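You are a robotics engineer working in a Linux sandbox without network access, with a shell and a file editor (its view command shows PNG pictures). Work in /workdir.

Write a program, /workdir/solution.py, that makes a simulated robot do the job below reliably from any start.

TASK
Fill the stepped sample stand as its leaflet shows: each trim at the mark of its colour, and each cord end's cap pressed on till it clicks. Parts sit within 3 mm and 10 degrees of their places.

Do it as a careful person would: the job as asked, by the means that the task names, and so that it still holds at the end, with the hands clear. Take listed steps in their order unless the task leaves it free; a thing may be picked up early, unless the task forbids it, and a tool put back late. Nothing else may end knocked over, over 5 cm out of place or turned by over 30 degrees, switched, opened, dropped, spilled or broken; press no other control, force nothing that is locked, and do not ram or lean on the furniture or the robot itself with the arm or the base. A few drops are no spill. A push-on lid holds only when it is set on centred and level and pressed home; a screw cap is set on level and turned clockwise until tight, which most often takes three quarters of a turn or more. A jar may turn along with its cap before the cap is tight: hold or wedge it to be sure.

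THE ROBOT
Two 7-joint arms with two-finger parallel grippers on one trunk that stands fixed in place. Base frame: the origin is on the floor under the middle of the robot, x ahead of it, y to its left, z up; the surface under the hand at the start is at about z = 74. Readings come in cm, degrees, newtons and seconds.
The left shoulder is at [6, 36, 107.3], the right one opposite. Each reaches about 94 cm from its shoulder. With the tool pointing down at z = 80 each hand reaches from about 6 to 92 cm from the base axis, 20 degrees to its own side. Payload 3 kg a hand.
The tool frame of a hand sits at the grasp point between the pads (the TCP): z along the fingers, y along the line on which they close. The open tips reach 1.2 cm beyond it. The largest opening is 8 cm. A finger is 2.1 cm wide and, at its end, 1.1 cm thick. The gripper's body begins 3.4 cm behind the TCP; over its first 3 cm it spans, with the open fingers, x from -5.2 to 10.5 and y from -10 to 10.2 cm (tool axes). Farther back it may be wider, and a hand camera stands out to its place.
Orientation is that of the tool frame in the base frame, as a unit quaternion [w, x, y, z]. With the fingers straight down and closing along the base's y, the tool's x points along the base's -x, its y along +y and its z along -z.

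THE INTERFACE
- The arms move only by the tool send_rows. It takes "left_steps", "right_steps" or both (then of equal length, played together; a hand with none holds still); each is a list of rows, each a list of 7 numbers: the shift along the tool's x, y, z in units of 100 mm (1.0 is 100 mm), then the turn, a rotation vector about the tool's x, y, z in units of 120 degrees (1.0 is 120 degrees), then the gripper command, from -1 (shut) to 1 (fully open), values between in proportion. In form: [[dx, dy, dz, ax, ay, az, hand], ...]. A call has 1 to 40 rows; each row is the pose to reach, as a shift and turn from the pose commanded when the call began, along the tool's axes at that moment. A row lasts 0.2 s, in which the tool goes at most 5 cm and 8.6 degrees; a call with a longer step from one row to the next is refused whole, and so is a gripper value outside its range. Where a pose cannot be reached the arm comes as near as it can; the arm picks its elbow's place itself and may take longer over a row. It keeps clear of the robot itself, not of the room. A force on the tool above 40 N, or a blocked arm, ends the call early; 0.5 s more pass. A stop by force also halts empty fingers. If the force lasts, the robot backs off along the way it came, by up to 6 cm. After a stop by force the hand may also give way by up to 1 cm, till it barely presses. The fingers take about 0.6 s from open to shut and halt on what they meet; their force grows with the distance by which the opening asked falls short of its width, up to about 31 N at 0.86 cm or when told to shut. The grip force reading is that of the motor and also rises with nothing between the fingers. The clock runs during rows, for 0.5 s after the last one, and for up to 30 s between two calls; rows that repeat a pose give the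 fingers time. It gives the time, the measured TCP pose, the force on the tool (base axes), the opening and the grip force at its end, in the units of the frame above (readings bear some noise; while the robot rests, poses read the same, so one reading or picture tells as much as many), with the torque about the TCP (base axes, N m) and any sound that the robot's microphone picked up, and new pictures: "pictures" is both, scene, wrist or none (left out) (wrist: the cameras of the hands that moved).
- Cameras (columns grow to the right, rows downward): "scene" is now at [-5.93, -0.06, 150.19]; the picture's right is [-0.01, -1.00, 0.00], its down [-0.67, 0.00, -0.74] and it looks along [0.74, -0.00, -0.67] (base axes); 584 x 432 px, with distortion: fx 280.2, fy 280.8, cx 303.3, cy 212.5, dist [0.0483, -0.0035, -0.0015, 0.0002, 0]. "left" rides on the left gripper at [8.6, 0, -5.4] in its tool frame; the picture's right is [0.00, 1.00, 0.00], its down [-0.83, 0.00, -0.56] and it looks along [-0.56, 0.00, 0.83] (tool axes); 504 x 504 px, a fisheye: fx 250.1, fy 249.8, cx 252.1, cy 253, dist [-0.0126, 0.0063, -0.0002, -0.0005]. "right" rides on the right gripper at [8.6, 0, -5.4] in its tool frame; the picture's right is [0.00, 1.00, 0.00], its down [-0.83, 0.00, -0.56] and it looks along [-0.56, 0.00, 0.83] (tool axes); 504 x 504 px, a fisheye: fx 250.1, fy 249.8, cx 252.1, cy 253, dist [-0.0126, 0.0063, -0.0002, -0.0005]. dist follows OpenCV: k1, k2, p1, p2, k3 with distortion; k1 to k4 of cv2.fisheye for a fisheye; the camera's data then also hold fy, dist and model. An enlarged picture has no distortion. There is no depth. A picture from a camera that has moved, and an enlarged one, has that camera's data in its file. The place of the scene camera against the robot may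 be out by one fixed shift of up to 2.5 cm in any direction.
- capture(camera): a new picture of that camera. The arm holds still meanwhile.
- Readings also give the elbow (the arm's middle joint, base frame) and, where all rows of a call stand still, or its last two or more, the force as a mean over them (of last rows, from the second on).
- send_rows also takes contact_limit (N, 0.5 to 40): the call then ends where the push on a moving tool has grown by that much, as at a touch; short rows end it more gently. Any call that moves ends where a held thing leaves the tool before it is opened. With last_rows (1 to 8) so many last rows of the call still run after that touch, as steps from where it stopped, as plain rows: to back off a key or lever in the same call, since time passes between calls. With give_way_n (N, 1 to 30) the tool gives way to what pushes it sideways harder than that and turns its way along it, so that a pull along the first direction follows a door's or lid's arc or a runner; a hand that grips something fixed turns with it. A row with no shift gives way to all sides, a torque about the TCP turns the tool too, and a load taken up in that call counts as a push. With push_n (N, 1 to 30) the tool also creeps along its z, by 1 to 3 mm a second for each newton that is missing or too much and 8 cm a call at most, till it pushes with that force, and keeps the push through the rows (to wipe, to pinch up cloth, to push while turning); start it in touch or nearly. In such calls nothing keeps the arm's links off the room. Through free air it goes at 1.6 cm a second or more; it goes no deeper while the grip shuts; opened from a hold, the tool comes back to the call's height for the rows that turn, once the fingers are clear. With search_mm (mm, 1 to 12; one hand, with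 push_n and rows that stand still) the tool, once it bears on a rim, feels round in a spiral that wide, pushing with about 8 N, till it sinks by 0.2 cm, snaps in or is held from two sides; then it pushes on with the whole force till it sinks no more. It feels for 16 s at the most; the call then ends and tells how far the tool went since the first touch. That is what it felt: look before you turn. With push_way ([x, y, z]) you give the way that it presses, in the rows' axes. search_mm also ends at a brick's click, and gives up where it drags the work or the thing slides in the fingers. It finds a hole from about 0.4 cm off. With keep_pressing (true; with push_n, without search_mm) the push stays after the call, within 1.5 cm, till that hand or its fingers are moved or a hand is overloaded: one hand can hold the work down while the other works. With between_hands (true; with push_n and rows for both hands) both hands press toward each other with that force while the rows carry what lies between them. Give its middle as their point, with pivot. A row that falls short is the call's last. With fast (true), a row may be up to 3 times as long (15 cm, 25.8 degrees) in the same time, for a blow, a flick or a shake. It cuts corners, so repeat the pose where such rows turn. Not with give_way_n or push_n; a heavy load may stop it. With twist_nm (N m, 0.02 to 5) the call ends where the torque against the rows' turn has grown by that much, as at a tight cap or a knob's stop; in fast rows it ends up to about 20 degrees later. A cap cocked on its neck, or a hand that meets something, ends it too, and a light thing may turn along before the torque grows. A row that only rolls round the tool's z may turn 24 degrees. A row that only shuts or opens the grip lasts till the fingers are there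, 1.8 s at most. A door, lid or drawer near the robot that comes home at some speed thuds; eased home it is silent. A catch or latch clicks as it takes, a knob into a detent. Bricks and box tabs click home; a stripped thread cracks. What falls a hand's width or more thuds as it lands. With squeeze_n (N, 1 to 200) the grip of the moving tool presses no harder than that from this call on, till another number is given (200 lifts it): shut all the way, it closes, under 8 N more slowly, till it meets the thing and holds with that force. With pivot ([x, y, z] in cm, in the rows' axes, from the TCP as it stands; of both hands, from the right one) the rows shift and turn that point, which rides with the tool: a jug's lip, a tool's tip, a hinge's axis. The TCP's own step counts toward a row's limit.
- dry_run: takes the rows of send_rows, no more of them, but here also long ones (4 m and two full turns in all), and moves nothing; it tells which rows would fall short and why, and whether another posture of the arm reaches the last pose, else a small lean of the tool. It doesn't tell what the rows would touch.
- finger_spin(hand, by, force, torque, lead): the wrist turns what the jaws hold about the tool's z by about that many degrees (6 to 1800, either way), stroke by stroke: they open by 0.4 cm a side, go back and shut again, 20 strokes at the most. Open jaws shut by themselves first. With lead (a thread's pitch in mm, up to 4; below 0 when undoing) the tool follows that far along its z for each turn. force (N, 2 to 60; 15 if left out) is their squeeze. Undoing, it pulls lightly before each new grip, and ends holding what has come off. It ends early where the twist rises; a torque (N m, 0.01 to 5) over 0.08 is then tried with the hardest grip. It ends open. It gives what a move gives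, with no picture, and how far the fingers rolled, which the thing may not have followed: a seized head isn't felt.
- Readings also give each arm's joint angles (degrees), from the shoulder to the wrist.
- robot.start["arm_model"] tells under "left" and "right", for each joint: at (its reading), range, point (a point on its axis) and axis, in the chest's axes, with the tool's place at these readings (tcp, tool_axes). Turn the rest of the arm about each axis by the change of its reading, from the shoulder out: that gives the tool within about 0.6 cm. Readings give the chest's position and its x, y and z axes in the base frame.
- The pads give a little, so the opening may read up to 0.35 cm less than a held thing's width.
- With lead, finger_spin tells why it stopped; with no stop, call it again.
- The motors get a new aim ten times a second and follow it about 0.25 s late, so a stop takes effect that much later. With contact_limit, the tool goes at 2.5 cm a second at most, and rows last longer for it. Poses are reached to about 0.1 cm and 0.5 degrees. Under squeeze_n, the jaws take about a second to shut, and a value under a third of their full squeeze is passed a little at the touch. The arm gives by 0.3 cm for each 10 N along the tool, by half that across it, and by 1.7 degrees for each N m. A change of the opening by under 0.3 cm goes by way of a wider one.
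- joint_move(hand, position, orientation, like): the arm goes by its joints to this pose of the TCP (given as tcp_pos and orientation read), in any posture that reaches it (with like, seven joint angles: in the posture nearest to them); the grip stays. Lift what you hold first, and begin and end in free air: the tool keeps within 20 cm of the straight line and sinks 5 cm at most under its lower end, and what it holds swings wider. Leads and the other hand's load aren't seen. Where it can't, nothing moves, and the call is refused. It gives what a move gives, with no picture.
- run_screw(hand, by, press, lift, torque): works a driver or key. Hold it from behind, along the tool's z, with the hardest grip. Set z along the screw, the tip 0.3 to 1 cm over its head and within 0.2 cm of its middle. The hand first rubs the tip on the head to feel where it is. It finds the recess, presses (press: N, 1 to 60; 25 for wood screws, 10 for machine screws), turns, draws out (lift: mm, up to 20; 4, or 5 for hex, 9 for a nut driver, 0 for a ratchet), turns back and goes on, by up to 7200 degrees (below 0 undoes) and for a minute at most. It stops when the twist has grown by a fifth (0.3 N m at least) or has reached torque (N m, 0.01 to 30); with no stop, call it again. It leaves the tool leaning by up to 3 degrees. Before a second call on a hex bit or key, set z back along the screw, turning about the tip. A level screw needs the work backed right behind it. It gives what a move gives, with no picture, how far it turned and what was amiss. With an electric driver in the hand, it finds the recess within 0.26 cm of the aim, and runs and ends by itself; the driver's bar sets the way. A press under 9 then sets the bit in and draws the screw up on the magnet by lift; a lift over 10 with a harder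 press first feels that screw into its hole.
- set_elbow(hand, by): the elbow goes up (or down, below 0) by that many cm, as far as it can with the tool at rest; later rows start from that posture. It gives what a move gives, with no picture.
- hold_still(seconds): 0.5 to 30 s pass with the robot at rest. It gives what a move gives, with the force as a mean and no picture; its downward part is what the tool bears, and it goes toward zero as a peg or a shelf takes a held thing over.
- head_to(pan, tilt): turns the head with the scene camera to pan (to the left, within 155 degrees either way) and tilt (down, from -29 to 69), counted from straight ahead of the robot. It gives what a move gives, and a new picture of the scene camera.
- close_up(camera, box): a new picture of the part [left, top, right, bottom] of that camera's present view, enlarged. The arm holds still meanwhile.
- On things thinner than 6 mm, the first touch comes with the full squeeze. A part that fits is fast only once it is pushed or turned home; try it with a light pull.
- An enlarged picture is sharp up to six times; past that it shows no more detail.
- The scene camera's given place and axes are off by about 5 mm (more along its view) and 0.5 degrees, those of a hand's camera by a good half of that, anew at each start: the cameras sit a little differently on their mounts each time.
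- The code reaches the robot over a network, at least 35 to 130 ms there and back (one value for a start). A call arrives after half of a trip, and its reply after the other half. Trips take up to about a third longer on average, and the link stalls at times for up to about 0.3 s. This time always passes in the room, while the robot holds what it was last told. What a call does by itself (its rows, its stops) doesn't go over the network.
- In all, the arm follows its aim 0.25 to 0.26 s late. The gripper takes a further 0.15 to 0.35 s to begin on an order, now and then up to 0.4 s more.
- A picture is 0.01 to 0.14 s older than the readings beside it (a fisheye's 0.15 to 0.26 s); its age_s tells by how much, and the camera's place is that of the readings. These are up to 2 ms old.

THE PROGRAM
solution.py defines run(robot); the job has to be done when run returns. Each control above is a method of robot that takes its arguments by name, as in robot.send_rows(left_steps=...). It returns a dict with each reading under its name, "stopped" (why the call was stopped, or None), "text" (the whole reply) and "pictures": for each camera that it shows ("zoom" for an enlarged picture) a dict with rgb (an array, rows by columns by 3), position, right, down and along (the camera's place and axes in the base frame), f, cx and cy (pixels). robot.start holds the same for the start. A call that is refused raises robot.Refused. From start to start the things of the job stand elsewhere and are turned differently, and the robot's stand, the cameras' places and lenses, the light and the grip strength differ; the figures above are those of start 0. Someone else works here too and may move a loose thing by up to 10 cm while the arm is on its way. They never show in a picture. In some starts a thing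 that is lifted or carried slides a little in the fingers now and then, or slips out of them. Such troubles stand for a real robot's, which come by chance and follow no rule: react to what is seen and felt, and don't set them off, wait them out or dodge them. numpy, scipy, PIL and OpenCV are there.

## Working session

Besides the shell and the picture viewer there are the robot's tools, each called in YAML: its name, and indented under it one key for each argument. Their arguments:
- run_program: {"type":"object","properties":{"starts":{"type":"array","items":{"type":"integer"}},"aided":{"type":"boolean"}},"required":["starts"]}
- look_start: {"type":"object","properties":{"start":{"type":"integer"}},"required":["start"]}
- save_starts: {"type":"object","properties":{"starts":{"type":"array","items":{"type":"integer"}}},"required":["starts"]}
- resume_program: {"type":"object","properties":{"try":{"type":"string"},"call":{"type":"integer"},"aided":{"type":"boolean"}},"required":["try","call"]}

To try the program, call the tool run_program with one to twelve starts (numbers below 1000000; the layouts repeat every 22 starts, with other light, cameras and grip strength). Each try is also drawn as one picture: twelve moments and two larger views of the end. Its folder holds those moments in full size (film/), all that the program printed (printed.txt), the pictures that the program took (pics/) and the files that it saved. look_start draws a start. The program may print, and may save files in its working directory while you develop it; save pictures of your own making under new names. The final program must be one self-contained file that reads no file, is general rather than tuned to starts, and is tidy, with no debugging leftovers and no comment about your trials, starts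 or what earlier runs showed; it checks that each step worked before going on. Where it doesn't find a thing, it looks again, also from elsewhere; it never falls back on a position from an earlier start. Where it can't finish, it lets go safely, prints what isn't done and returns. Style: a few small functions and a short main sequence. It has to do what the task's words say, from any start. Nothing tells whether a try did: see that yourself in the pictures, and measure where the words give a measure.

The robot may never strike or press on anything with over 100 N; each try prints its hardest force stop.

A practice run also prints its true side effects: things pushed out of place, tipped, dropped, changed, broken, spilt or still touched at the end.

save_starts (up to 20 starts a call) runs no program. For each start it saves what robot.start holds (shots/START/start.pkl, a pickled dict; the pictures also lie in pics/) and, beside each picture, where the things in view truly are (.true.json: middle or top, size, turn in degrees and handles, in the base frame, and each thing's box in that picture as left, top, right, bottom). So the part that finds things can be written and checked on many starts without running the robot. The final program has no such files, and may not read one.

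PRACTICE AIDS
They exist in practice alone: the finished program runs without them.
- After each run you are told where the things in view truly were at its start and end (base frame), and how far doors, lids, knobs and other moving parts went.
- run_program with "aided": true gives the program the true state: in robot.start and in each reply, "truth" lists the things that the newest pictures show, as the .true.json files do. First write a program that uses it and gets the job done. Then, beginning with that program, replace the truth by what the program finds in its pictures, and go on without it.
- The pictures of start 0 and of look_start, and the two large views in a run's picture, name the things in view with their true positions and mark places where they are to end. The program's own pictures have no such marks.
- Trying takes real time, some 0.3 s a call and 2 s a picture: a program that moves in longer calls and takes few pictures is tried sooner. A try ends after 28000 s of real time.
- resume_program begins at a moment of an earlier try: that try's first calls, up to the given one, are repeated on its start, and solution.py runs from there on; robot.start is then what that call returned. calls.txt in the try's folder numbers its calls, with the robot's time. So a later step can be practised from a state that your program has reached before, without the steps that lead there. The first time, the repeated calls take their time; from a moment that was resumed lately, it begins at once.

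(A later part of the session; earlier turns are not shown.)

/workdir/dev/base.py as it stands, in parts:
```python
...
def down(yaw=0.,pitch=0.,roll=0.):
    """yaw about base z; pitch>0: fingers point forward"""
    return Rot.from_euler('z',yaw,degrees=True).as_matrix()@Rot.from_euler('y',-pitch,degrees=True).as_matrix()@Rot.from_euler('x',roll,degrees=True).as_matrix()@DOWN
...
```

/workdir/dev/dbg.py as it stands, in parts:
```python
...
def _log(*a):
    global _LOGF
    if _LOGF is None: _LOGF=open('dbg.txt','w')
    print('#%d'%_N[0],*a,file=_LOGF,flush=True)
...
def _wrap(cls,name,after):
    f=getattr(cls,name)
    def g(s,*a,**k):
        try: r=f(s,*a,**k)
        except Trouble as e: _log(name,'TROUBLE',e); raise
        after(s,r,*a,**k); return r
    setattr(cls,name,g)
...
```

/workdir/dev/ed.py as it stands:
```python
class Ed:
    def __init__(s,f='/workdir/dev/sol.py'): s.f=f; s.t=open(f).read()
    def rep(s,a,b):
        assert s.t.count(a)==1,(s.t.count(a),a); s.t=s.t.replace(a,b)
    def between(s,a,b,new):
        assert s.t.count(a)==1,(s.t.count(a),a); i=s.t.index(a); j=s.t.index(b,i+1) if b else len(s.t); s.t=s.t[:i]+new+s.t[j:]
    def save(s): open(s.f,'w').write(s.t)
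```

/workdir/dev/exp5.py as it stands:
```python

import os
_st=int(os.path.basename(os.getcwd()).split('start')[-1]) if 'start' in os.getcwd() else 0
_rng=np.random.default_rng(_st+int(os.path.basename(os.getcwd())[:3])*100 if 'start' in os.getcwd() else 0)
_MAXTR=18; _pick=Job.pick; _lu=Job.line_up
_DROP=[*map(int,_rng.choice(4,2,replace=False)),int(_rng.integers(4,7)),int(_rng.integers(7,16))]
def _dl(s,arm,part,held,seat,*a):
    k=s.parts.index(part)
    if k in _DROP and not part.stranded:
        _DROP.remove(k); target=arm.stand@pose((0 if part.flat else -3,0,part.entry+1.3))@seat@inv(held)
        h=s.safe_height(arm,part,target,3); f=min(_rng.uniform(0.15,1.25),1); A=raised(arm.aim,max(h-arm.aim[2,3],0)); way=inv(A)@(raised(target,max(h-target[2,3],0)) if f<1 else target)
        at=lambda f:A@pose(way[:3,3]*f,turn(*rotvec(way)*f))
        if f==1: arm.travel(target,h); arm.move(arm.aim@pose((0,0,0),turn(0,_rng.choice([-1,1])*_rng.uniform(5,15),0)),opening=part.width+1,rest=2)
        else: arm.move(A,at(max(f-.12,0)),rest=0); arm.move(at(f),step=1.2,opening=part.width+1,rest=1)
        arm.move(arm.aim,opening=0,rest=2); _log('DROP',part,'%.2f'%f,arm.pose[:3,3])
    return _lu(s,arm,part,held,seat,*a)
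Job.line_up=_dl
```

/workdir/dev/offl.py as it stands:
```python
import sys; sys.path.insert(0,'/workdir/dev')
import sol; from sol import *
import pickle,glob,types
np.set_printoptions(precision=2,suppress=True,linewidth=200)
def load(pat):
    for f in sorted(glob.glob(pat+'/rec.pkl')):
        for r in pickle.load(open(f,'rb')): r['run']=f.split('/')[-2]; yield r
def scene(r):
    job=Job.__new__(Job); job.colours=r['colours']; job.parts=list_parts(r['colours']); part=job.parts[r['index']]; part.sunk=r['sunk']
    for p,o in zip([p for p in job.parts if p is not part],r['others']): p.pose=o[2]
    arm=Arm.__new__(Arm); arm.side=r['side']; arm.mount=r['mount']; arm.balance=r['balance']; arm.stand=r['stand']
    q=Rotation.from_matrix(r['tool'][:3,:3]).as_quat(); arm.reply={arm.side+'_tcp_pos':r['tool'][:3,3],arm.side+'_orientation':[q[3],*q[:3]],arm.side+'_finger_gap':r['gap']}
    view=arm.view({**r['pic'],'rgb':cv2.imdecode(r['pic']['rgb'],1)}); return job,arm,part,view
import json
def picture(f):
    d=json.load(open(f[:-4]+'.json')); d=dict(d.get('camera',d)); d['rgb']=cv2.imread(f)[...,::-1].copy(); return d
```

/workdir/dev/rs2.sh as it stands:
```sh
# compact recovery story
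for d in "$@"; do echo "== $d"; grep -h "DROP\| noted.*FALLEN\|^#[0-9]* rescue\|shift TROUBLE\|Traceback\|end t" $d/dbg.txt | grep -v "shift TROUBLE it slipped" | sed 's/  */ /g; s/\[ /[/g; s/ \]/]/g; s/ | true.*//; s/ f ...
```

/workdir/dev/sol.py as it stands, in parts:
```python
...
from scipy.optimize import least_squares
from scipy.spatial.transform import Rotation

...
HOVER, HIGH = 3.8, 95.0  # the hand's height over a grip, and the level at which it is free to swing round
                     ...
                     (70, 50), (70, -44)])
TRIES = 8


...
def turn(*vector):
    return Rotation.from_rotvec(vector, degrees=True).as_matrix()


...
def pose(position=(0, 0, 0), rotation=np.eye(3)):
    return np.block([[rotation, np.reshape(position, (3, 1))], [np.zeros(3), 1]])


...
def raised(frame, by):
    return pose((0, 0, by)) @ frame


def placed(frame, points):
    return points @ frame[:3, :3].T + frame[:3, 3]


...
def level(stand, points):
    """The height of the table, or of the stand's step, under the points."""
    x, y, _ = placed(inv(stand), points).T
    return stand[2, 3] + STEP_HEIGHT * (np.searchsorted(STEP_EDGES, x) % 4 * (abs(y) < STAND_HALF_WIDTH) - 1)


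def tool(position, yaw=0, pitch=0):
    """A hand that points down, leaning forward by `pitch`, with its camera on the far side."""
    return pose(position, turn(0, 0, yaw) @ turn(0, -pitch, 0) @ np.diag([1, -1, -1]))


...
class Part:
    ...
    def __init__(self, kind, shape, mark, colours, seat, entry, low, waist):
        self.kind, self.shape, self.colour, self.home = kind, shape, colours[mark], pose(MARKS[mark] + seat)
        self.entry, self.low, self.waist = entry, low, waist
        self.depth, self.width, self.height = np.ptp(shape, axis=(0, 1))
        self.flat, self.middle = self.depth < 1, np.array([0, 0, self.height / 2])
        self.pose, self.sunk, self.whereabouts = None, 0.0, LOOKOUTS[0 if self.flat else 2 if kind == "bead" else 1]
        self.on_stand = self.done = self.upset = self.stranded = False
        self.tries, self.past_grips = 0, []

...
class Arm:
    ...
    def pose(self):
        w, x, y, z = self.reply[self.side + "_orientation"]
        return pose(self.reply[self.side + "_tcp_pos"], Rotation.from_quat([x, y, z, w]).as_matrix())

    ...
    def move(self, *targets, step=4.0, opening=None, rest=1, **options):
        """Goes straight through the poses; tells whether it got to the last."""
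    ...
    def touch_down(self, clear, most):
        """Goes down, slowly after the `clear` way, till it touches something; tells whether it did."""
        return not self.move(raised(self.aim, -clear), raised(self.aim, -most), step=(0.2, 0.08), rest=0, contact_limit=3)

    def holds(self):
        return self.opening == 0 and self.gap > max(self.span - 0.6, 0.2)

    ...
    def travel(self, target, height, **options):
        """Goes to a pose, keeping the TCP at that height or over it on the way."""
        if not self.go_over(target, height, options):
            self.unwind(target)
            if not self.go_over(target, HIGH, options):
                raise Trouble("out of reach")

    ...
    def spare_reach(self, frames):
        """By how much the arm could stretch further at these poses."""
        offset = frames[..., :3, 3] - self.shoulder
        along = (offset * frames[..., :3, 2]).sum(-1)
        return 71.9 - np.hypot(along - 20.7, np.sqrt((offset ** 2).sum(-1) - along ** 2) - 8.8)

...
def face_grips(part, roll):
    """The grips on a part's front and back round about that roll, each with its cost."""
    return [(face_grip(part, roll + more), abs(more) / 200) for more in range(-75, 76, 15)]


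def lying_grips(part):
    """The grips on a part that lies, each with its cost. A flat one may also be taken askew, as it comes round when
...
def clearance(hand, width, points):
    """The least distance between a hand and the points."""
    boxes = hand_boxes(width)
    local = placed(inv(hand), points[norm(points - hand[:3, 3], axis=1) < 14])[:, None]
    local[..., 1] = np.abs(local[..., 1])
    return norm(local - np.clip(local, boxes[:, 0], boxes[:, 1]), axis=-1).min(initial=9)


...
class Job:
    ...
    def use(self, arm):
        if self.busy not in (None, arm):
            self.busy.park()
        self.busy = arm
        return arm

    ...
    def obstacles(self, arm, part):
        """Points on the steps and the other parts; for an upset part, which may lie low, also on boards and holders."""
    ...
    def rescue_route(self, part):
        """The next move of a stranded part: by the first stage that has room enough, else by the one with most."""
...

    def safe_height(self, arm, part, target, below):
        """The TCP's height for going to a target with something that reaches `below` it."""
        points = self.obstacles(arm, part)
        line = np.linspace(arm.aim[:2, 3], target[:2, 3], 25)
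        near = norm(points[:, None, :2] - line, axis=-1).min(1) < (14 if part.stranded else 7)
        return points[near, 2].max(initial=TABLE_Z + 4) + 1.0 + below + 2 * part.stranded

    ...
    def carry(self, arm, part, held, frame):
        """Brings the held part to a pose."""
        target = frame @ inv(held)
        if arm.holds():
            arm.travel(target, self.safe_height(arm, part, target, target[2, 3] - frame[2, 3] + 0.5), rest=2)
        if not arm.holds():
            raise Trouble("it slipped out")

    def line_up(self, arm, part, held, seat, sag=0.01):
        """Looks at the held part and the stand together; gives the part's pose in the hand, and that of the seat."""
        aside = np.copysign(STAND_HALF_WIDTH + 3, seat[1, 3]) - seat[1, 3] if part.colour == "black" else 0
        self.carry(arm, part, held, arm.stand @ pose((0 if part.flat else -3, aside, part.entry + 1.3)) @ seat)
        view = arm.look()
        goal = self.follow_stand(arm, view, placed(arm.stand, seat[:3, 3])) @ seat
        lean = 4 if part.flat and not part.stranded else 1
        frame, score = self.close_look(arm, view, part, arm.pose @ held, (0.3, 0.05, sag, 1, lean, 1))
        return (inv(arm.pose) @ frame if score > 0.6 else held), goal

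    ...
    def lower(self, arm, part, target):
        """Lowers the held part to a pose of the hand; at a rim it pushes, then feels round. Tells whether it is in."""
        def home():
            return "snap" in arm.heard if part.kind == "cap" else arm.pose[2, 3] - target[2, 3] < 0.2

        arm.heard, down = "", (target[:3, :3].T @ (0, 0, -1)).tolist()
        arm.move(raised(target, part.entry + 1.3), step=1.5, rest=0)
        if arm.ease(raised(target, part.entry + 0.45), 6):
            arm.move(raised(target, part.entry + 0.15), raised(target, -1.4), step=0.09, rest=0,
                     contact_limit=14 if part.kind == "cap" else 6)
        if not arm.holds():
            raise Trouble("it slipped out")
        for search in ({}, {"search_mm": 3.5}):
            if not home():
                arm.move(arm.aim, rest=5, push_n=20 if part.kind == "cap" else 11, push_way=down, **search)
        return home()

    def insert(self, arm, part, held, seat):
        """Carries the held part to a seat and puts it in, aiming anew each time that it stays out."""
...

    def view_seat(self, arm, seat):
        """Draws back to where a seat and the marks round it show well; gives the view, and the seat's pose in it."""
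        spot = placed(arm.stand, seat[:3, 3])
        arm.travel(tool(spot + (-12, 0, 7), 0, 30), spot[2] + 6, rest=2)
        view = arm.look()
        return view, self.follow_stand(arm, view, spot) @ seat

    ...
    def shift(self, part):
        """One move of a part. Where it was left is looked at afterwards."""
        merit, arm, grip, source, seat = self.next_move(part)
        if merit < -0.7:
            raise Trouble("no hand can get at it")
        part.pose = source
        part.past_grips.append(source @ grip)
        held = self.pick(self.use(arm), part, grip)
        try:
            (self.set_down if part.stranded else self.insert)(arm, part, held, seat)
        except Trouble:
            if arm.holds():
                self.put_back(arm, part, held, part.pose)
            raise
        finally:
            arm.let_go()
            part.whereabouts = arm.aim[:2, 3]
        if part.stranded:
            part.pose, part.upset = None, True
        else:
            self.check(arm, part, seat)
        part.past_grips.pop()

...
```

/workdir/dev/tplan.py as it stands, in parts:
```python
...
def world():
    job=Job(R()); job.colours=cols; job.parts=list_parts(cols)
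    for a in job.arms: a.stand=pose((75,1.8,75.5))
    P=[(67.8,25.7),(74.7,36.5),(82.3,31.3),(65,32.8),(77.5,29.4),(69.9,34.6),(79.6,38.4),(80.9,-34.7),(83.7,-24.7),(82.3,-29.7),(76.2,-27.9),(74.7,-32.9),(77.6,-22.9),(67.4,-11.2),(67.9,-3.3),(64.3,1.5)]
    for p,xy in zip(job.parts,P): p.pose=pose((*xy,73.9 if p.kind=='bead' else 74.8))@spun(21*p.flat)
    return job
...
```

```bash
cd /workdir; for s in 30 23; do d=runs/029_start$s; n=$(grep -n "TROUBLE" $d/dbg.txt | head -1 | cut -d: -f1); echo == $s; sed -n "$((n-12)),$((n+42))p" $d/dbg.txt | sed 's/  */ /g; s/\[ /[/g; s/ \]/]/g' | grep -v "guard\|anyway 2" | cut -c1-170; done
```

```text
== 30
#118 stop left row 14 (left hand): F limit [] [89.14 12.84 81.75] F [-0.7 1. -0.1] gap 2.89
#119 LOWER black D-ring True [-0.03 0.02 -0.12] F [-7.2 1. 2.3] [] [2 74 26 49 -48 37 -141]
#124 stand [-0.01 0.02 0.04] -0.04 12
#125 look black D-ring sc 0.84 d [-0.02 -0.01 0.] [0. 0. -0.7] at [88.65 12.77 78.79] gap 3.91
#125 route red D-ring 0.82 left span 3.5 pitch 36 cam +1 from [77.86 34.64 74.85] 11 to [13.7 4.6 3.2] up 1.0 -0 t 199.2
#129 look red D-ring sc 0.74 d [-0.02 0.04 0.] [0. 0. -0.1] at [77.84 34.68 74.85] gap 4.68
#133 grip 3.39 [78.01 34.75 77.41] F [-0.5 0.3 -0.2] [-3 51 -1 93 -86 1 -88]
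#136 stop left row 11 (left hand): the held thing left the tool; cmd is now the measured one [] [87.37 9.32 85.06] F [-0.2 -3.8 -1.5] gap 0.0
#136 go_over TROUBLE stopped in row 11 (left hand): the held thing left the tool; the commanded pose is now the measured one
#138 shift TROUBLE stopped in row 11 (left hand): the held thing left the tool; the commanded pose is now the measured one
#144 noted purple bead 0.91 [69.68 -2.16 75.05] tilt 0 az 0 hd -0 sunk 0.0 
#156 anyway 3 red D-ring 0.90 [82.93 7.08 77.49] tilt 91 az -80 hd -80 sunk 0.0
#156 noted red D-ring 0.90 [82.93 7.08 77.49] tilt 91 az -80 hd -80 sunk 0.0 FALLEN
#156 survey red D-ring [83 9] 9 t 238.5
#162 noted blue D-ring 0.83 [84.35 28.09 76.38] tilt 0 az 0 hd 10 sunk 0.6 
#162 noted orange slider 0.77 [79.24 27.15 76.3] tilt 0 az 0 hd 11 sunk 0.6 
#162 noted orange bead 0.87 [71.21 17.4 75.05] tilt 0 az 0 hd -0 sunk 0.0 
#162 survey blue D-ring [86 31] 9 t 250.5
#162 rescue red D-ring -0.45 left span 2.8 pitch 90 cam +0 from [82.7 8.44 77.5] -170 to [-7. 10. -1.35] up 0.0 180 t 250.5
#162 no go left [77.15 37.34 91.64] [82.82 7.05 82.56] turn 172 [-27 34 23 108 -54 8 -139] 
#165 UNWIND left [82.82 7.05 82.56] -170 -> [72. 7.05 94.99] [25 34 -1 88 -4 51 36]
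#169 look red D-ring sc 0.92 d [-0. -0.02 -0.02] [-1. 0. -0.] at [82.68 8.46 77.5] gap 3.95
#172 stop left row 7 (left hand): F limit [] [82.8 7.05 79.38] F [-0.5 0.1 1.] gap 3.96
#174 shift TROUBLE the fingers did not get round it
#174 no go left [82.8 6.98 83.18] [74. 3. 91.5] turn 171 [25 62 -5 60 -7 44 38] 
#177 UNWIND left [74. 3. 91.5] 0 -> [71.95 3.03 95.03] [23 33 5 93 -17 39 -140]
#183 noted purple bead 0.91 [69.7 -2.17 75.05] tilt 0 az 0 hd -0 sunk 0.0 
#195 anyway 3 red D-ring 0.90 [82.94 7.08 77.44] tilt 90 az -80 hd -80 sunk 0.0
#195 noted red D-ring 0.90 [82.94 7.08 77.44] tilt 90 az -80 hd -80 sunk 0.0 FALLEN
#195 survey red D-ring [83 9] 9 t 321.3
#201 noted blue D-ring 0.83 [84.36 28.09 76.38] tilt 0 az 0 hd 11 sunk 0.6 
#201 noted orange slider 0.77 [79.24 27.14 76.3] tilt 0 az 0 hd 10 sunk 0.6 
#201 noted orange bead 0.87 [71.23 17.4 75.05] tilt 0 az 0 hd -0 sunk 0.0 
#201 survey blue D-ring [86 31] 9 t 333.1
#207 noted green bead 0.93 [62.96 -0.56 75.05] tilt 0 az 0 hd -0 sunk 0.0 
#207 survey green bead [68 2] 9 t 341.5
#207 rescue red D-ring -0.75 left span 2.8 pitch 90 cam +0 from [82.71 8.45 77.45] -170 to [-7. 10. -1.35] up 0.0 180 t 341.5
#207 shift TROUBLE no hand can get at it
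#213 noted purple bead 0.90 [69.7 -2.17 75.05] tilt 0 az 0 hd -0 sunk 0.0 
#225 anyway 3 red D-ring 0.89 [82.94 7.08 77.44] tilt 91 az -80 hd -80 sunk 0.0
#225 noted red D-ring 0.89 [82.94 7.08 77.44] tilt 91 az -80 hd -80 sunk 0.0 FALLEN
#225 survey red D-ring [83 9] 9 t 386.6
#231 noted blue D-ring 0.83 [84.39 28.08 76.38] tilt 0 az 0 hd 10 sunk 0.6 
#231 noted orange slider 0.76 [79.27 27.14 76.3] tilt 0 az 0 hd 11 sunk 0.6 
#231 noted orange bead 0.86 [71.24 17.42 75.05] tilt 0 az 0 hd -0 sunk 0.0 
#231 survey blue D-ring [86 31] 9 t 398.6
#237 noted green bead 0.94 [62.96 -0.56 75.05] tilt 0 az 0 hd -0 sunk 0.0 
== 23
#162 stop left row 14 (left hand): F limit [] [83.54 2.38 80.21] F [-0.9 -0.5 -1.] gap 4.09
#163 LOWER blue D-ring True [-0. -0.02 -0.11] F [-4.4 1.2 9.3] [] [-4 84 60 55 -93 50 -121]
#168 stand [-0.04 -0.09 -0.01] -0.21 11
#169 look blue D-ring sc 0.86 d [-0.03 0.04 0.] [0. 0. -0.1] at [83.15 2.28 77.14] gap 5.11
#169 route blue D-ring 0.39 right span 4.2 pitch 52 cam +1 from [83.18 2.24 77.14] -0 to [13.7 -2.4 3.2] up 1.0 -0 t 270.0
#175 look blue D-ring sc 0.91 d [-0.04 0.16 0.] [0. 0. 0.2] at [83.14 2.4 77.14] gap 5.37
#179 grip 4.14 [82.83 2.35 79.65] F [-0.1 0.1 -0.6] [38 72 -22 59 -54 10 -90]
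#182 stop right row 7 (right hand): the held thing left the tool; cmd is now the measured one [] [88.37 -0.71 83.19] F [0. 0.1 -0.5] gap 0.0
#182 go_over TROUBLE stopped in row 7 (right hand): the held thing left the tool; the commanded pose is now the measured one
#184 shift TROUBLE stopped in row 7 (right hand): the held thing left the tool; the commanded pose is now the measured one
#190 noted blue bell 0.85 [76.18 -21.25 76.07] tilt 0 az 0 hd -0 sunk 0.6 
#190 noted purple bead 0.91 [66.77 -4.51 74.92] tilt 0 az 0 hd -0 sunk 0.0 
#195 no go right [82.54 -8.99 86.] [88.56 3.02 86.] turn 1 [22 52 -6 82 -50 10 -112] right hand would fall short: row 2, 3 (row 2: the arm is stretched; short by 1.0 cm a
#198 UNWIND right [88.56 3.02 86.] 0 -> [71.97 3.02 94.96] [26 38 7 85 -21 41 -134]
#199 no go right [71.97 3.02 94.96] [88.56 3.02 86.] turn 23 [26 38 7 85 -21 41 -134] right hand would fall short: row 3 (row 3: the arm is stretched; short by 6.8 cm and
#199 survey blue D-ring [83 -7] 9 t 318.6
#219 anyway 3 blue D-ring 0.85 [94.01 3.54 74.34] tilt 90 az -101 hd -101 sunk 0.0
#219 noted blue D-ring 0.85 [94.01 3.54 74.34] tilt 90 az -101 hd -101 sunk 0.0 FALLEN
#219 survey blue D-ring [83 9] 9 t 344.2
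#219 rescue blue D-ring -inf left span 4.2 pitch 59 cam +1 from [94.3 5.05 74.34] -101 to [10.8 0. 3.2] up 1.0 0 t 344.2
#219 shift TROUBLE no hand can get at it
#237 anyway 3 blue D-ring 0.85 [94.05 3.53 74.28] tilt 90 az -101 hd -101 sunk 0.0
#237 noted blue D-ring 0.85 [94.05 3.53 74.28] tilt 90 az -101 hd -101 sunk 0.0 FALLEN
#237 survey blue D-ring [83 9] 9 t 381.2
#237 rescue blue D-ring -inf left span 4.2 pitch 59 cam +1 from [94.33 5.04 74.28] -101 to [10.8 0. 3.2] up 1.0 0 t 381.2
#237 shift TROUBLE no hand can get at it
#255 anyway 3 blue D-ring 0.85 [94.02 3.56 74.32] tilt 90 az -101 hd -101 sunk 0.0
#255 noted blue D-ring 0.85 [94.02 3.56 74.32] tilt 90 az -101 hd -101 sunk 0.0 FALLEN
#255 survey blue D-ring [83 9] 9 t 419.6
#255 rescue blue D-ring -inf left span 4.2 pitch 59 cam +1 from [94.31 5.06 74.31] -101 to [10.8 0. 3.2] up 1.0 0 t 419.6
#255 shift TROUBLE no hand can get at it
#273 anyway 3 blue D-ring 0.85 [94.04 3.55 74.27] tilt 90 az -101 hd -101 sunk 0.0
#273 noted blue D-ring 0.85 [94.04 3.55 74.27] tilt 90 az -101 hd -101 sunk 0.0 FALLEN
#273 survey blue D-ring [83 9] 9 t 458.8
#273 rescue blue D-ring -inf left span 4.2 pitch 59 cam +1 from [94.33 5.05 74.26] -101 to [10.8 0. 3.2] up 1.0 0 t 458.8
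#273 shift TROUBLE no hand can get at it
#291 anyway 3 blue D-ring 0.85 [94.01 3.54 74.29] tilt 90 az -101 hd -101 sunk 0.0
#291 noted blue D-ring 0.85 [94.01 3.54 74.29] tilt 90 az -101 hd -101 sunk 0.0 FALLEN
#291 survey blue D-ring [83 9] 9 t 498.1
#291 rescue blue D-ring -inf left span 4.2 pitch 59 cam +1 from [94.3 5.05 74.28] -101 to [10.8 0. 3.2] up 1.0 0 t 498.1
#291 shift TROUBLE no hand can get at it
#309 anyway 3 blue D-ring 0.86 [94.02 3.54 74.29] tilt 90 az -101 hd -101 sunk 0.0
#309 noted blue D-ring 0.86 [94.02 3.54 74.29] tilt 90 az -101 hd -101 sunk 0.0 FALLEN
```

```bash
cd /workdir; n=0; for d in runs/*; do if [ -f $d/solution.py ] && ! grep -q "_DROP\|def _dl" $d/solution.py; then n=$((n+1)); if grep -q "left the tool\|slipped out" $d/printed.txt; then echo "$d: $(grep "left the tool\|slipped out" $d/printed.txt | cut -d: -f1 | tr '\n' ',')"; [ -f $d/dbg.txt ] && grep -h " noted.*FALLEN" $d/dbg.txt | sed 's/  */ /g' | awk '!s[$3 $4]++' | cut -c1-80; fi; fi; done; echo $n runs; grep -c "ch:\|\[' \[" runs/029_*/dbg.txt; grep -h LOWER runs/029_*/dbg.txt | wc -l
```

```text
runs/007_start0: STOP right stopped in row 3 (right hand),
runs/015_start3: red D-ring,
runs/016_start6: orange slider,
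runs/017_start16: yellow cap,
runs/023_start28: blue D-ring,blue D-ring,
#174 noted blue D-ring 0.90 [77.99 6.84 76.9 ] tilt 106 az 152 hd 153 | true-fit
runs/025_start35: orange slider,blue bell,
runs/029_start23: blue D-ring,
#219 noted blue D-ring 0.85 [94.01 3.54 74.34] tilt 90 az -101 hd -101 sunk 0.0 
runs/029_start27: blue bell,green bead,
#321 noted blue bell 0.86 [ 65.42 -19.15 75.85] tilt 78 az -105 hd -106 sunk 0.0
runs/029_start30: red D-ring,
#156 noted red D-ring 0.90 [82.93 7.08 77.49] tilt 91 az -80 hd -80 sunk 0.0 FAL
84 runs
runs/029_start23/dbg.txt:1
runs/029_start27/dbg.txt:4
runs/029_start30/dbg.txt:1
runs/029_start34/dbg.txt:0
72
```

```bash
cd /workdir; for d in runs/024_* runs/027_* runs/028_* runs/029_*; do awk -v d=$d '/^#[0-9]* rescue /{ if ($5<0.06 && $5!="-inf") {l=$0; getline_needed=1} else {getline_needed=0} } /shift TROUBLE|SETDOWN/{ if (getline_needed) {print d, l " => " $2,$3,$4,$5,$6,$7; getline_needed=0} }' $d/dbg.txt; done | sed 's/  */ /g; s/\[ /[/g; s/ \]/]/g; s/ cam ..//; s/ t [0-9.]* =>/ =>/; s/runs.//; s/ up / u/; s/rescue //' | awk '!s[$1 $3 $4 $5]++' | cut -c1-175
```

```text
024_start1 #930 blue D-ring -2.08 left pitch 110 from [83.75 20.79 74.26] -11 to [-7. 0. -1.35] 180 => shift TROUBLE no hand can get
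024_start1 #948 blue D-ring -2.11 left pitch 110 from [83.76 20.78 74.26] -11 to [-7. 0. -1.35] 180 => shift TROUBLE no hand can get
024_start1 #966 blue D-ring -2.16 left pitch 110 from [83.75 20.77 74.22] -11 to [-7. 0. -1.35] 180 => shift TROUBLE no hand can get
024_start1 #984 blue D-ring -2.25 left pitch 110 from [83.79 20.79 74.25] -11 to [-7. 0. -1.35] 180 => shift TROUBLE no hand can get
024_start2 #178 blue D-ring -3.57 left pitch 90 from [77.4 19.66 76.03] 3 to [-13. 0. -1.35] 180 => shift TROUBLE no hand can get
024_start2 #196 blue D-ring -3.30 left pitch 90 from [77.37 19.65 76.09] 3 to [-13. 0. -1.35] 180 => shift TROUBLE no hand can get
024_start2 #214 blue D-ring -3.53 left pitch 90 from [77.4 19.68 76.04] 3 to [-13. 0. -1.35] 180 => shift TROUBLE no hand can get
024_start2 #232 blue D-ring -3.42 left pitch 90 from [77.38 19.68 76.02] 3 to [-13. 0. -1.35] 180 => shift TROUBLE no hand can get
024_start2 #250 blue D-ring -3.44 left pitch 90 from [77.39 19.68 76.03] 3 to [-13. 0. -1.35] 180 => shift TROUBLE no hand can get
024_start2 #268 blue D-ring -3.52 left pitch 90 from [77.39 19.67 76.] 3 to [-13. 0. -1.35] 180 => shift TROUBLE no hand can get
024_start2 #578 blue cap -0.32 left pitch 134 from [69.46 12.69 75.76] -45 to [-13. -0. 0.08] 180 => SETDOWN blue cap [61.24 1.82 75.21]
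024_start2 #859 blue D-ring -10.74 left pitch 134 from [77.47 19.33 76.79] -178 to [-10. 12. -1.35] 180 => shift TROUBLE no hand can get
024_start2 #877 blue D-ring -9.27 left pitch 134 from [77.47 19.26 76.86] -179 to [-10. 12. -1.35] 180 => shift TROUBLE no hand can get
024_start2 #895 blue D-ring -9.69 left pitch 134 from [77.47 19.28 76.84] -178 to [-10. 12. -1.35] 180 => shift TROUBLE no hand can get
024_start3 #562 purple slider -6.40 left pitch 134 from [80.79 26.97 78.33] -174 to [-13. 8. -1.35] 180 => shift TROUBLE no hand can get
024_start3 #1462 purple slider -5.49 left pitch 134 from [80.46 29.3 78.4] 4 to [-13. -0. -1.35] 180 => shift TROUBLE no hand can get
024_start4 #190 blue D-ring -0.31 left pitch 70 from [76.96 19.92 74.48] 62 to [-7. 0. -1.35] 180 => shift TROUBLE the fingers did not
024_start4 #261 blue D-ring -0.58 left pitch 90 from [76.95 19.91 74.49] 148 to [-7. 0. -1.35] 180 => shift TROUBLE the fingers did not
024_start4 #333 blue D-ring -0.71 left pitch 70 from [76.97 19.92 74.46] 62 to [-7. 0. -1.35] 180 => shift TROUBLE no hand can get
024_start4 #658 purple slider -0.23 right pitch 90 from [76.57 2.03 76.25] -2 to [-7. -0. -1.35] 180 => shift TROUBLE the fingers did not
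024_start6 #648 blue D-ring -0.25 left pitch 59 from [73.05 6.77 74.33] 163 to [-7. 0. -1.35] 180 => shift TROUBLE the fingers did not
024_start6 #693 blue D-ring -0.28 left pitch 59 from [73.08 6.8 74.36] -17 to [-7. 0. -1.35] 180 => shift TROUBLE the fingers did not
024_start6 #732 blue D-ring -0.49 left pitch 110 from [73.07 6.81 74.31] 163 to [-7. 0. -1.35] 180 => SETDOWN blue D-ring [66.41 1.64 74.37]
024_start7 #406 red D-ring -9.85 left pitch 59 from [79.18 29.78 75.44] 16 to [-7. 2. -1.35] 180 => shift TROUBLE no hand can get
024_start7 #436 red D-ring -9.23 left pitch 59 from [79.16 29.82 75.44] 16 to [-7. 2. -1.35] 180 => shift TROUBLE no hand can get
024_start9 #703 blue bell -0.39 right pitch 125 from [89.92 -19.94 74.7] 29 to [-13. 0. 0.1] 180 => shift TROUBLE the fingers did not
024_start9 #731 blue bell -0.31 right pitch 110 from [89.9 -19.93 74.73] -151 to [-13. 0. -0.5] 180 => shift TROUBLE the fingers did not
024_start9 #763 blue bell -0.73 right pitch 110 from [89.91 -19.95 74.67] 30 to [-13. 0. -0.5] 180 => shift TROUBLE no hand can get
024_start9 #781 blue bell -0.33 right pitch 110 from [89.89 -19.93 74.73] 29 to [-13. 0. -0.5] 180 => shift TROUBLE the fingers did not
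024_start9 #807 blue bell -0.69 right pitch 110 from [89.89 -19.93 74.72] 29 to [-13. 0. -0.5] 180 => shift TROUBLE the fingers did not
024_start9 #833 blue bell -0.71 right pitch 110 from [89.9 -19.92 74.73] -151 to [-13. 0. -0.5] 180 => shift TROUBLE no hand can get
024_start9 #1393 blue bell -0.85 right pitch 110 from [89.89 -19.93 74.72] -150 to [-10. -2. -0.5] 180 => shift TROUBLE no hand can get
024_start9 #1411 blue bell -0.63 right pitch 110 from [89.89 -19.92 74.71] -150 to [-10. -2. -0.5] 180 => shift TROUBLE the fingers did not
024_start9 #1448 blue bell -1.17 right pitch 110 from [89.91 -19.93 74.71] -150 to [-10. -2. -0.5] 180 => shift TROUBLE no hand can get
027_start0 #101 green D-ring -0.06 right span 5.0 pitch 125 from [82.98 -6.61 77.67] 0 to [-10. -12. -1.35] u0.0 180 => SETDOWN green D-ring [63.45 -10.16
027_start1 #266 red D-ring -2.20 left span 3.5 pitch 110 from [83.72 20.81 74.26] -18 to [-13. 10. -1.35] u0.0 180 => shift TROUBLE no hand can get
027_start1 #336 red D-ring -3.17 left span 3.5 pitch 125 from [83.72 20.78 74.25] -18 to [-13. 10. -1.35] u0.0 180 => shift TROUBLE no hand can get
027_start1 #406 red D-ring -3.20 left span 3.5 pitch 125 from [83.72 20.78 74.24] -18 to [-13. 10. -1.35] u0.0 180 => shift TROUBLE no hand can get
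027_start1 #476 red D-ring -3.14 left span 3.5 pitch 125 from [83.72 20.79 74.25] -18 to [-13. 10. -1.35] u0.0 180 => shift TROUBLE no hand can get
027_start1 #616 red D-ring -3.19 left span 3.5 pitch 125 from [83.72 20.77 74.23] -18 to [-13. 10. -1.35] u0.0 180 => shift TROUBLE no hand can get
027_start1 #665 red D-ring -2.25 left span 3.5 pitch 110 from [83.7 20.79 74.27] -18 to [-13. -4. -1.35] u0.0 180 => shift TROUBLE no hand can get
027_start1 #1320 red D-ring -2.22 left span 3.5 pitch 110 from [83.72 20.78 74.27] -18 to [-7. 0. -1.35] u0.0 180 => shift TROUBLE no hand can get
027_start1 #1340 red D-ring -2.23 left span 3.5 pitch 110 from [83.72 20.79 74.24] -18 to [-7. 0. -1.35] u0.0 180 => shift TROUBLE no hand can get
027_start1 #1358 red D-ring -2.33 left span 3.5 pitch 110 from [83.72 20.79 74.21] -18 to [-7. 0. -1.35] u0.0 180 => shift TROUBLE no hand can get
028_start3 #133 green D-ring -0.11 right span 5.0 pitch 125 from [83. -6.65 77.62] 0 to [-10. 4. -0.31] u-0.3 180 => SETDOWN green D-ring [63.56 5.63 74.34]
028_start3 #460 orange slider -0.15 right span 4.5 pitch 73 from [79.48 1.85 76.26] 145 to [-7. 4. -1.35] u0.0 180 => shift TROUBLE the fingers did not
028_start3 #498 orange slider -0.23 left span 3.5 pitch 59 from [79.83 1.75 76.25] 178 to [5.25 0. 1.6] u1.0 -0 => shift TROUBLE the fingers did not
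028_start3 #530 orange slider -0.53 left span 3.5 pitch 59 from [79.83 1.75 76.25] 179 to [5.25 0. 1.6] u1.0 -0 => shift TROUBLE the fingers did not
028_start3 #562 orange slider -0.63 left span 4.5 pitch 107 from [76.94 1.86 76.17] -32 to [-7. 6. -1.35] u0.0 180 => shift TROUBLE the fingers did not
028_start3 #588 orange slider -0.69 right span 4.1 pitch 90 from [76.93 1.85 76.16] -17 to [-7. 6. -1.35] u0.0 180 => shift TROUBLE the fingers did not
028_start3 #622 orange slider -0.71 right span 4.5 pitch 121 from [76.94 1.85 76.15] 29 to [-13. 0. -0.47] u-0.3 180 => shift TROUBLE no hand can get
028_start3 #1378 orange slider -0.76 right span 4.3 pitch 98 from [76.99 1.71 76.6] 117 to [-10. -0. -1.35] u0.0 180 => shift TROUBLE no hand can get
028_start5 #1488 yellow bell 0.04 left span 2.2 pitch 90 from [73.47 5.25 74.75] -163 to [-7. -4. -0.5] u0.0 180 => SETDOWN yellow bell [66.65 -2.16 74.99]
028_start6 #1469 black D-ring -4.09 left span 0.5 pitch 0 from [88.16 13.54 78.62] 105 to [-7. 0. -1.6] u1.0 0 => shift TROUBLE no hand can get
028_start7 #291 blue D-ring -0.03 left span 4.2 pitch 90 from [85.83 5.7 79.62] 5 to [-10. -0. -1.35] u0.0 180 => SETDOWN blue D-ring [63.42 1.63 74.24]
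029_start30 #162 red D-ring -0.45 left span 2.8 pitch 90 from [82.7 8.44 77.5] -170 to [-7. 10. -1.35] u0.0 180 => shift TROUBLE the fingers did not
029_start30 #207 red D-ring -0.75 left span 2.8 pitch 90 from [82.71 8.45 77.45] -170 to [-7. 10. -1.35] u0.0 180 => shift TROUBLE no hand can get
029_start30 #327 red D-ring -0.72 left span 3.8 pitch 121 from [82.69 8.45 77.46] 130 to [-7. 10. -0.51] u-0.3 180 => shift TROUBLE no hand can get
```

```bash
cd /workdir; cp dev/sol.py dev/sol_v6.py; python3 - <<'E'
import sys; sys.path.insert(0,'dev')
from ed import Ed
e=Ed()
e.rep('from scipy.spatial.transform import Rotation','from scipy.spatial import ConvexHull\nfrom scipy.spatial.transform import Rotation')
e.rep('TRIES = 8\n','TRIES = 10\n')
e.rep('self.tries, self.past_grips = 0, []','self.tries, self.drags, self.past_grips = 0, 0, []')
e.rep('''        self.carry(arm, part, held, arm.stand @ pose((0 if part.flat else -3, aside, part.entry + 1.3)) @ seat)
''','''        self.carry(arm, part, held, arm.stand @ pose((0 if part.stranded else -3, aside, part.entry + 1.3)) @ seat)
''')
e.rep('''    def holds(self):
''','''    def push(self, target, force, **options):
        """Goes slowly to a pose while pressing down."""
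        self.move(target, step=0.25, push_n=force, push_way=(-self.aim[2, :3]).tolist(), **options)

    def holds(self):
''')
e.rep('''        arm.heard, down = "", (target[:3, :3].T @ (0, 0, -1)).tolist()
''','''        arm.heard = ""
''')
e.rep('''arm.move(arm.aim, rest=5, push_n=20 if part.kind == "cap" else 11, push_way=down, **search)''',
'''arm.push(arm.aim, 20 if part.kind == "cap" else 11, rest=5, **search)''')
e.rep('''    def safe_height(self''','''    def way_out(self, arm, part, body, points):
        """The level way, clear of the points and on one step, after which a hand gets round a part best."""
        edges, higher = ConvexHull(body[:, :2]).equations, points[points[:, 2] > body[:, 2].min() + 0.3]
        grips, middle = lying_grips(part) + face_grips(part, 0), body.mean(0)

        def worth(way):
            passed = (higher[:, None] - np.linspace(way / 3, way, 8))[..., :2]
            room = (passed @ edges[:, :2].T + edges[:, 2]).max(-1).min()
            drop = level(arm.stand, middle) - level(arm.stand, middle + way)
            merit = max(self.merit(arm, part, pose(way) @ part.pose, grip, points) - cost for grip, cost in grips)
            return np.clip(merit, -1, 0.6) + 3 * min(room, 0) - abs(drop) / 2 - way[0] / 30 - norm(way) / 20

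        return max((turn(0, 0, angle) @ (far, 0, 0) for angle in range(90, 271, 15) for far in (2.5, 5, 8)), key=worth)

    def safe_height(self''')
e.rep('''    def view_seat(self''','''    def drag(self, part):
        """Draws a part that no hand can get round into the open, under the tips of the shut fingers."""
        body = placed(part.pose, part.shape).reshape(-1, 3)
        top, arm = np.r_[body.mean(0)[:2], body[:, 2].max()], self.use(self.arms[int(body[:, 1].mean() < 0)])
        points = self.obstacles(arm, part)
        way = self.way_out(arm, part, body, points)
        hand = max((tool(top, yaw, pitch) @ pose((1.05, 0, -1.2)) for pitch in (15, 30, 45, 55) for yaw in (0, -25, 25)),
                   key=lambda hand: min(arm.spare_reach(hand), clearance(hand, -1, points), 0.8))
        part.pose, part.drags = None, part.drags + 1
        arm.travel(raised(hand, HOVER), self.safe_height(arm, part, hand, 3), opening=0, rest=2)
        if arm.touch_down(HOVER - 0.6, HOVER + np.ptp(body[:, 2]) + 0.5):
            arm.push(pose(way) @ arm.aim, 4, give_way_n=6)
        part.whereabouts = arm.aim[:2, 3]
        arm.move(raised(arm.aim, HOVER), step=1.5)

    def view_seat(self''')
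e.rep('''        if merit < -0.7:
''','''        if merit < -0.13 and part.upset and part.drags < 3:
            self.drag(part)
            return
        if merit < -0.7:
''')
e.save()
E
cat >> dev/dbg.py <<'E'
_wrap(Job,'way_out',lambda s,r,arm,p,b,pts:_log('DRAG',p,arm.side,'from',b.mean(0),'way',r,'t',_T[0]))
_wrap(Arm,'push',lambda s,r,T,f,**k:_log('   pushed',f,s.pose[:3,3]-T[:3,3],'F',np.array(s.reply[s.side+'_ft_force'])))
E
cat dev/tplan.py | head -40
```

```text
from offl import *
import time
class R: start={s+k:v for s in('left','right') for k,v in (('_tcp_pos',[60,0,90]),('_orientation',[0,1,0,0]))}
cols='black red blue green orange purple yellow red blue yellow green orange purple'.split()
def world():
    job=Job(R()); job.colours=cols; job.parts=list_parts(cols)
    for a in job.arms: a.stand=pose((75,1.8,75.5))
    P=[(67.8,25.7),(74.7,36.5),(82.3,31.3),(65,32.8),(77.5,29.4),(69.9,34.6),(79.6,38.4),(80.9,-34.7),(83.7,-24.7),(82.3,-29.7),(76.2,-27.9),(74.7,-32.9),(77.6,-22.9),(67.4,-11.2),(67.9,-3.3),(64.3,1.5)]
    for p,xy in zip(job.parts,P): p.pose=pose((*xy,73.9 if p.kind=='bead' else 74.8))@spun(21*p.flat)
    return job
def show(tag,p,r,t): print(tag,p,'%.2f'%r[0],r[1].side,'p %.0f'%np.degrees(np.arctan2(r[2][0,2],-r[2][2,2])),'cam %+d'%np.sign(-r[2][1,1]),'yaw %.0f'%heading(r[3]@r[2]@spun(180)),'to',r[4][:3,3],'%.2f'%r[4][2,2],'%.1fs'%(time.time()-t))
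if __name__=='__main__':
  job=world()
  for k in (0,3,6,7,13):
    t=time.time(); show('route',job.parts[k],job.route(job.parts[k]),t)
  for k in (0,4,7,10,13):
    for where,yaw,tilt in ((None,0,90),(None,100,90),((66,8),180,90),(None,0,180)):
        job=world(); p=job.parts[k]
        if tilt==180 and p.kind not in('bell','cap'): continue
        xy=p.pose[:2,3] if where is None else where; z=p.pose[2,3] if where is None else 73.9
        F=pose((*xy,0),turn(0,0,yaw)@turn(0,tilt,0))@pose(-p.middle); p.pose=raised(F,z-placed(F,p.shape)[...,2].min()); p.stranded=True
        t=time.time(); show('resc %s %d %d'%(where,yaw,tilt),p,job.rescue_route(p),t)
```

```bash
cd /workdir; python3 - <<'E'
import sys; sys.path.insert(0,'dev')
from ed import Ed
e=Ed()
e.rep('if merit < -0.13 and part.upset and part.drags < 3:','if merit < -0.13 and part.stranded and part.drags < 3:')
e.rep('+ edges[:, 2]).max(-1).min()','+ edges[:, 2]).max(-1).min(initial=0)')
e.rep('3 * min(room, 0)','3 * room')
e.save()
E
cat > dev/tdrag.py <<'E'
from tplan import *
def case(k,xy,z,az,tilt=90,done=()):
    job=world(); p=job.parts[k]
    for d in done: q=job.parts[d]; q.pose=job.arms[0].stand@q.home; q.done=True
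    F=pose((*xy,0),turn(0,0,az)@turn(0,tilt,0))@pose(-p.middle); p.pose=raised(F,z-placed(F,p.shape)[...,2].min()); p.stranded=p.upset=True
    m0=job.rescue_route(p)[0]; t=time.time()
    body=placed(p.pose,p.shape).reshape(-1,3); arm=job.arms[int(xy[1]<0)]
    way=job.way_out(arm,p,body,job.obstacles(arm,p)); dt=time.time()-t
    p.pose=pose(way)@p.pose
    print(p,xy,az,'merit %.2f'%m0,'way',way.round(1),'-> %.2f'%job.rescue_route(p)[0],'%.1fs'%dt)
case(1,(82.93,7.08),77.1,-80,done=[0])
case(4,(77.0,1.85),75.5,178,done=[0,1,2,3])
case(4,(77.0,1.85),75.5,100,done=[0,1,2,3])
case(2,(73.05,6.8),73.9,163,done=[0,1])
case(1,(83.7,19.5),73.9,-18,done=[0])
case(8,(89.9,-19.9),73.9,29,done=range(7))
case(13,(79.0,-3),75.5,29,done=range(13))
case(10,(81.2,5),77.1,29,done=range(10))
case(1,(88.5,2.8),78.7,-80,done=[0])
E
cd dev; python3 tdrag.py
```

```text
red D-ring (82.93, 7.08) -80 merit -0.45 way [-2.4 -0.6  0. ] -> -0.02 10.0s
orange slider (77.0, 1.85) 178 merit -0.23 way [-2.2 -1.3  0. ] -> 0.33 10.5s
orange slider (77.0, 1.85) 100 merit -0.38 way [-2.4 -0.6  0. ] -> 0.09 10.0s
blue D-ring (73.05, 6.8) 163 merit -0.37 way [-2.5  0.   0. ] -> 0.61 10.8s
red D-ring (83.7, 19.5) -18 merit 0.26 way [-2.4  0.6  0. ] -> 0.69 11.0s
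blue bell (89.9, -19.9) 29 merit 0.62 way [-2.5  0.   0. ] -> 0.89 2.7s
green bead (79.0, -3) 29 merit -0.23 way [-4.8  1.3  0. ] -> 0.24 6.0s
red cap (81.2, 5) 29 merit 0.28 way [-1.3 -4.8  0. ] -> 0.67 5.5s
red D-ring (88.5, 2.8) -80 merit -0.60 way [-8.  0.  0.] -> 0.87 4.4s
```

```bash
cd /workdir; sed 's/_rng.uniform(0.15,1.25)/_rng.uniform(0.6,1.25)/' dev/exp5.py > dev/exp6.py; cp dev/exp6.py dev/exp7.py; cat >> dev/exp7.py <<'E'
_nm=Job.next_move
def _fd(s,p):
    r=_nm(s,p)
    return (min(r[0],-0.2),*r[1:]) if p.stranded and p.drags==0 else r
Job.next_move=_fd
E
cat dev/sol.py dev/dbg.py dev/exp7.py > solution.py; python3 -c "import solution"; sed -i 's/"DROP/"DRAG\\|DROP/' dev/rs2.sh
```

```text
(no output)
```

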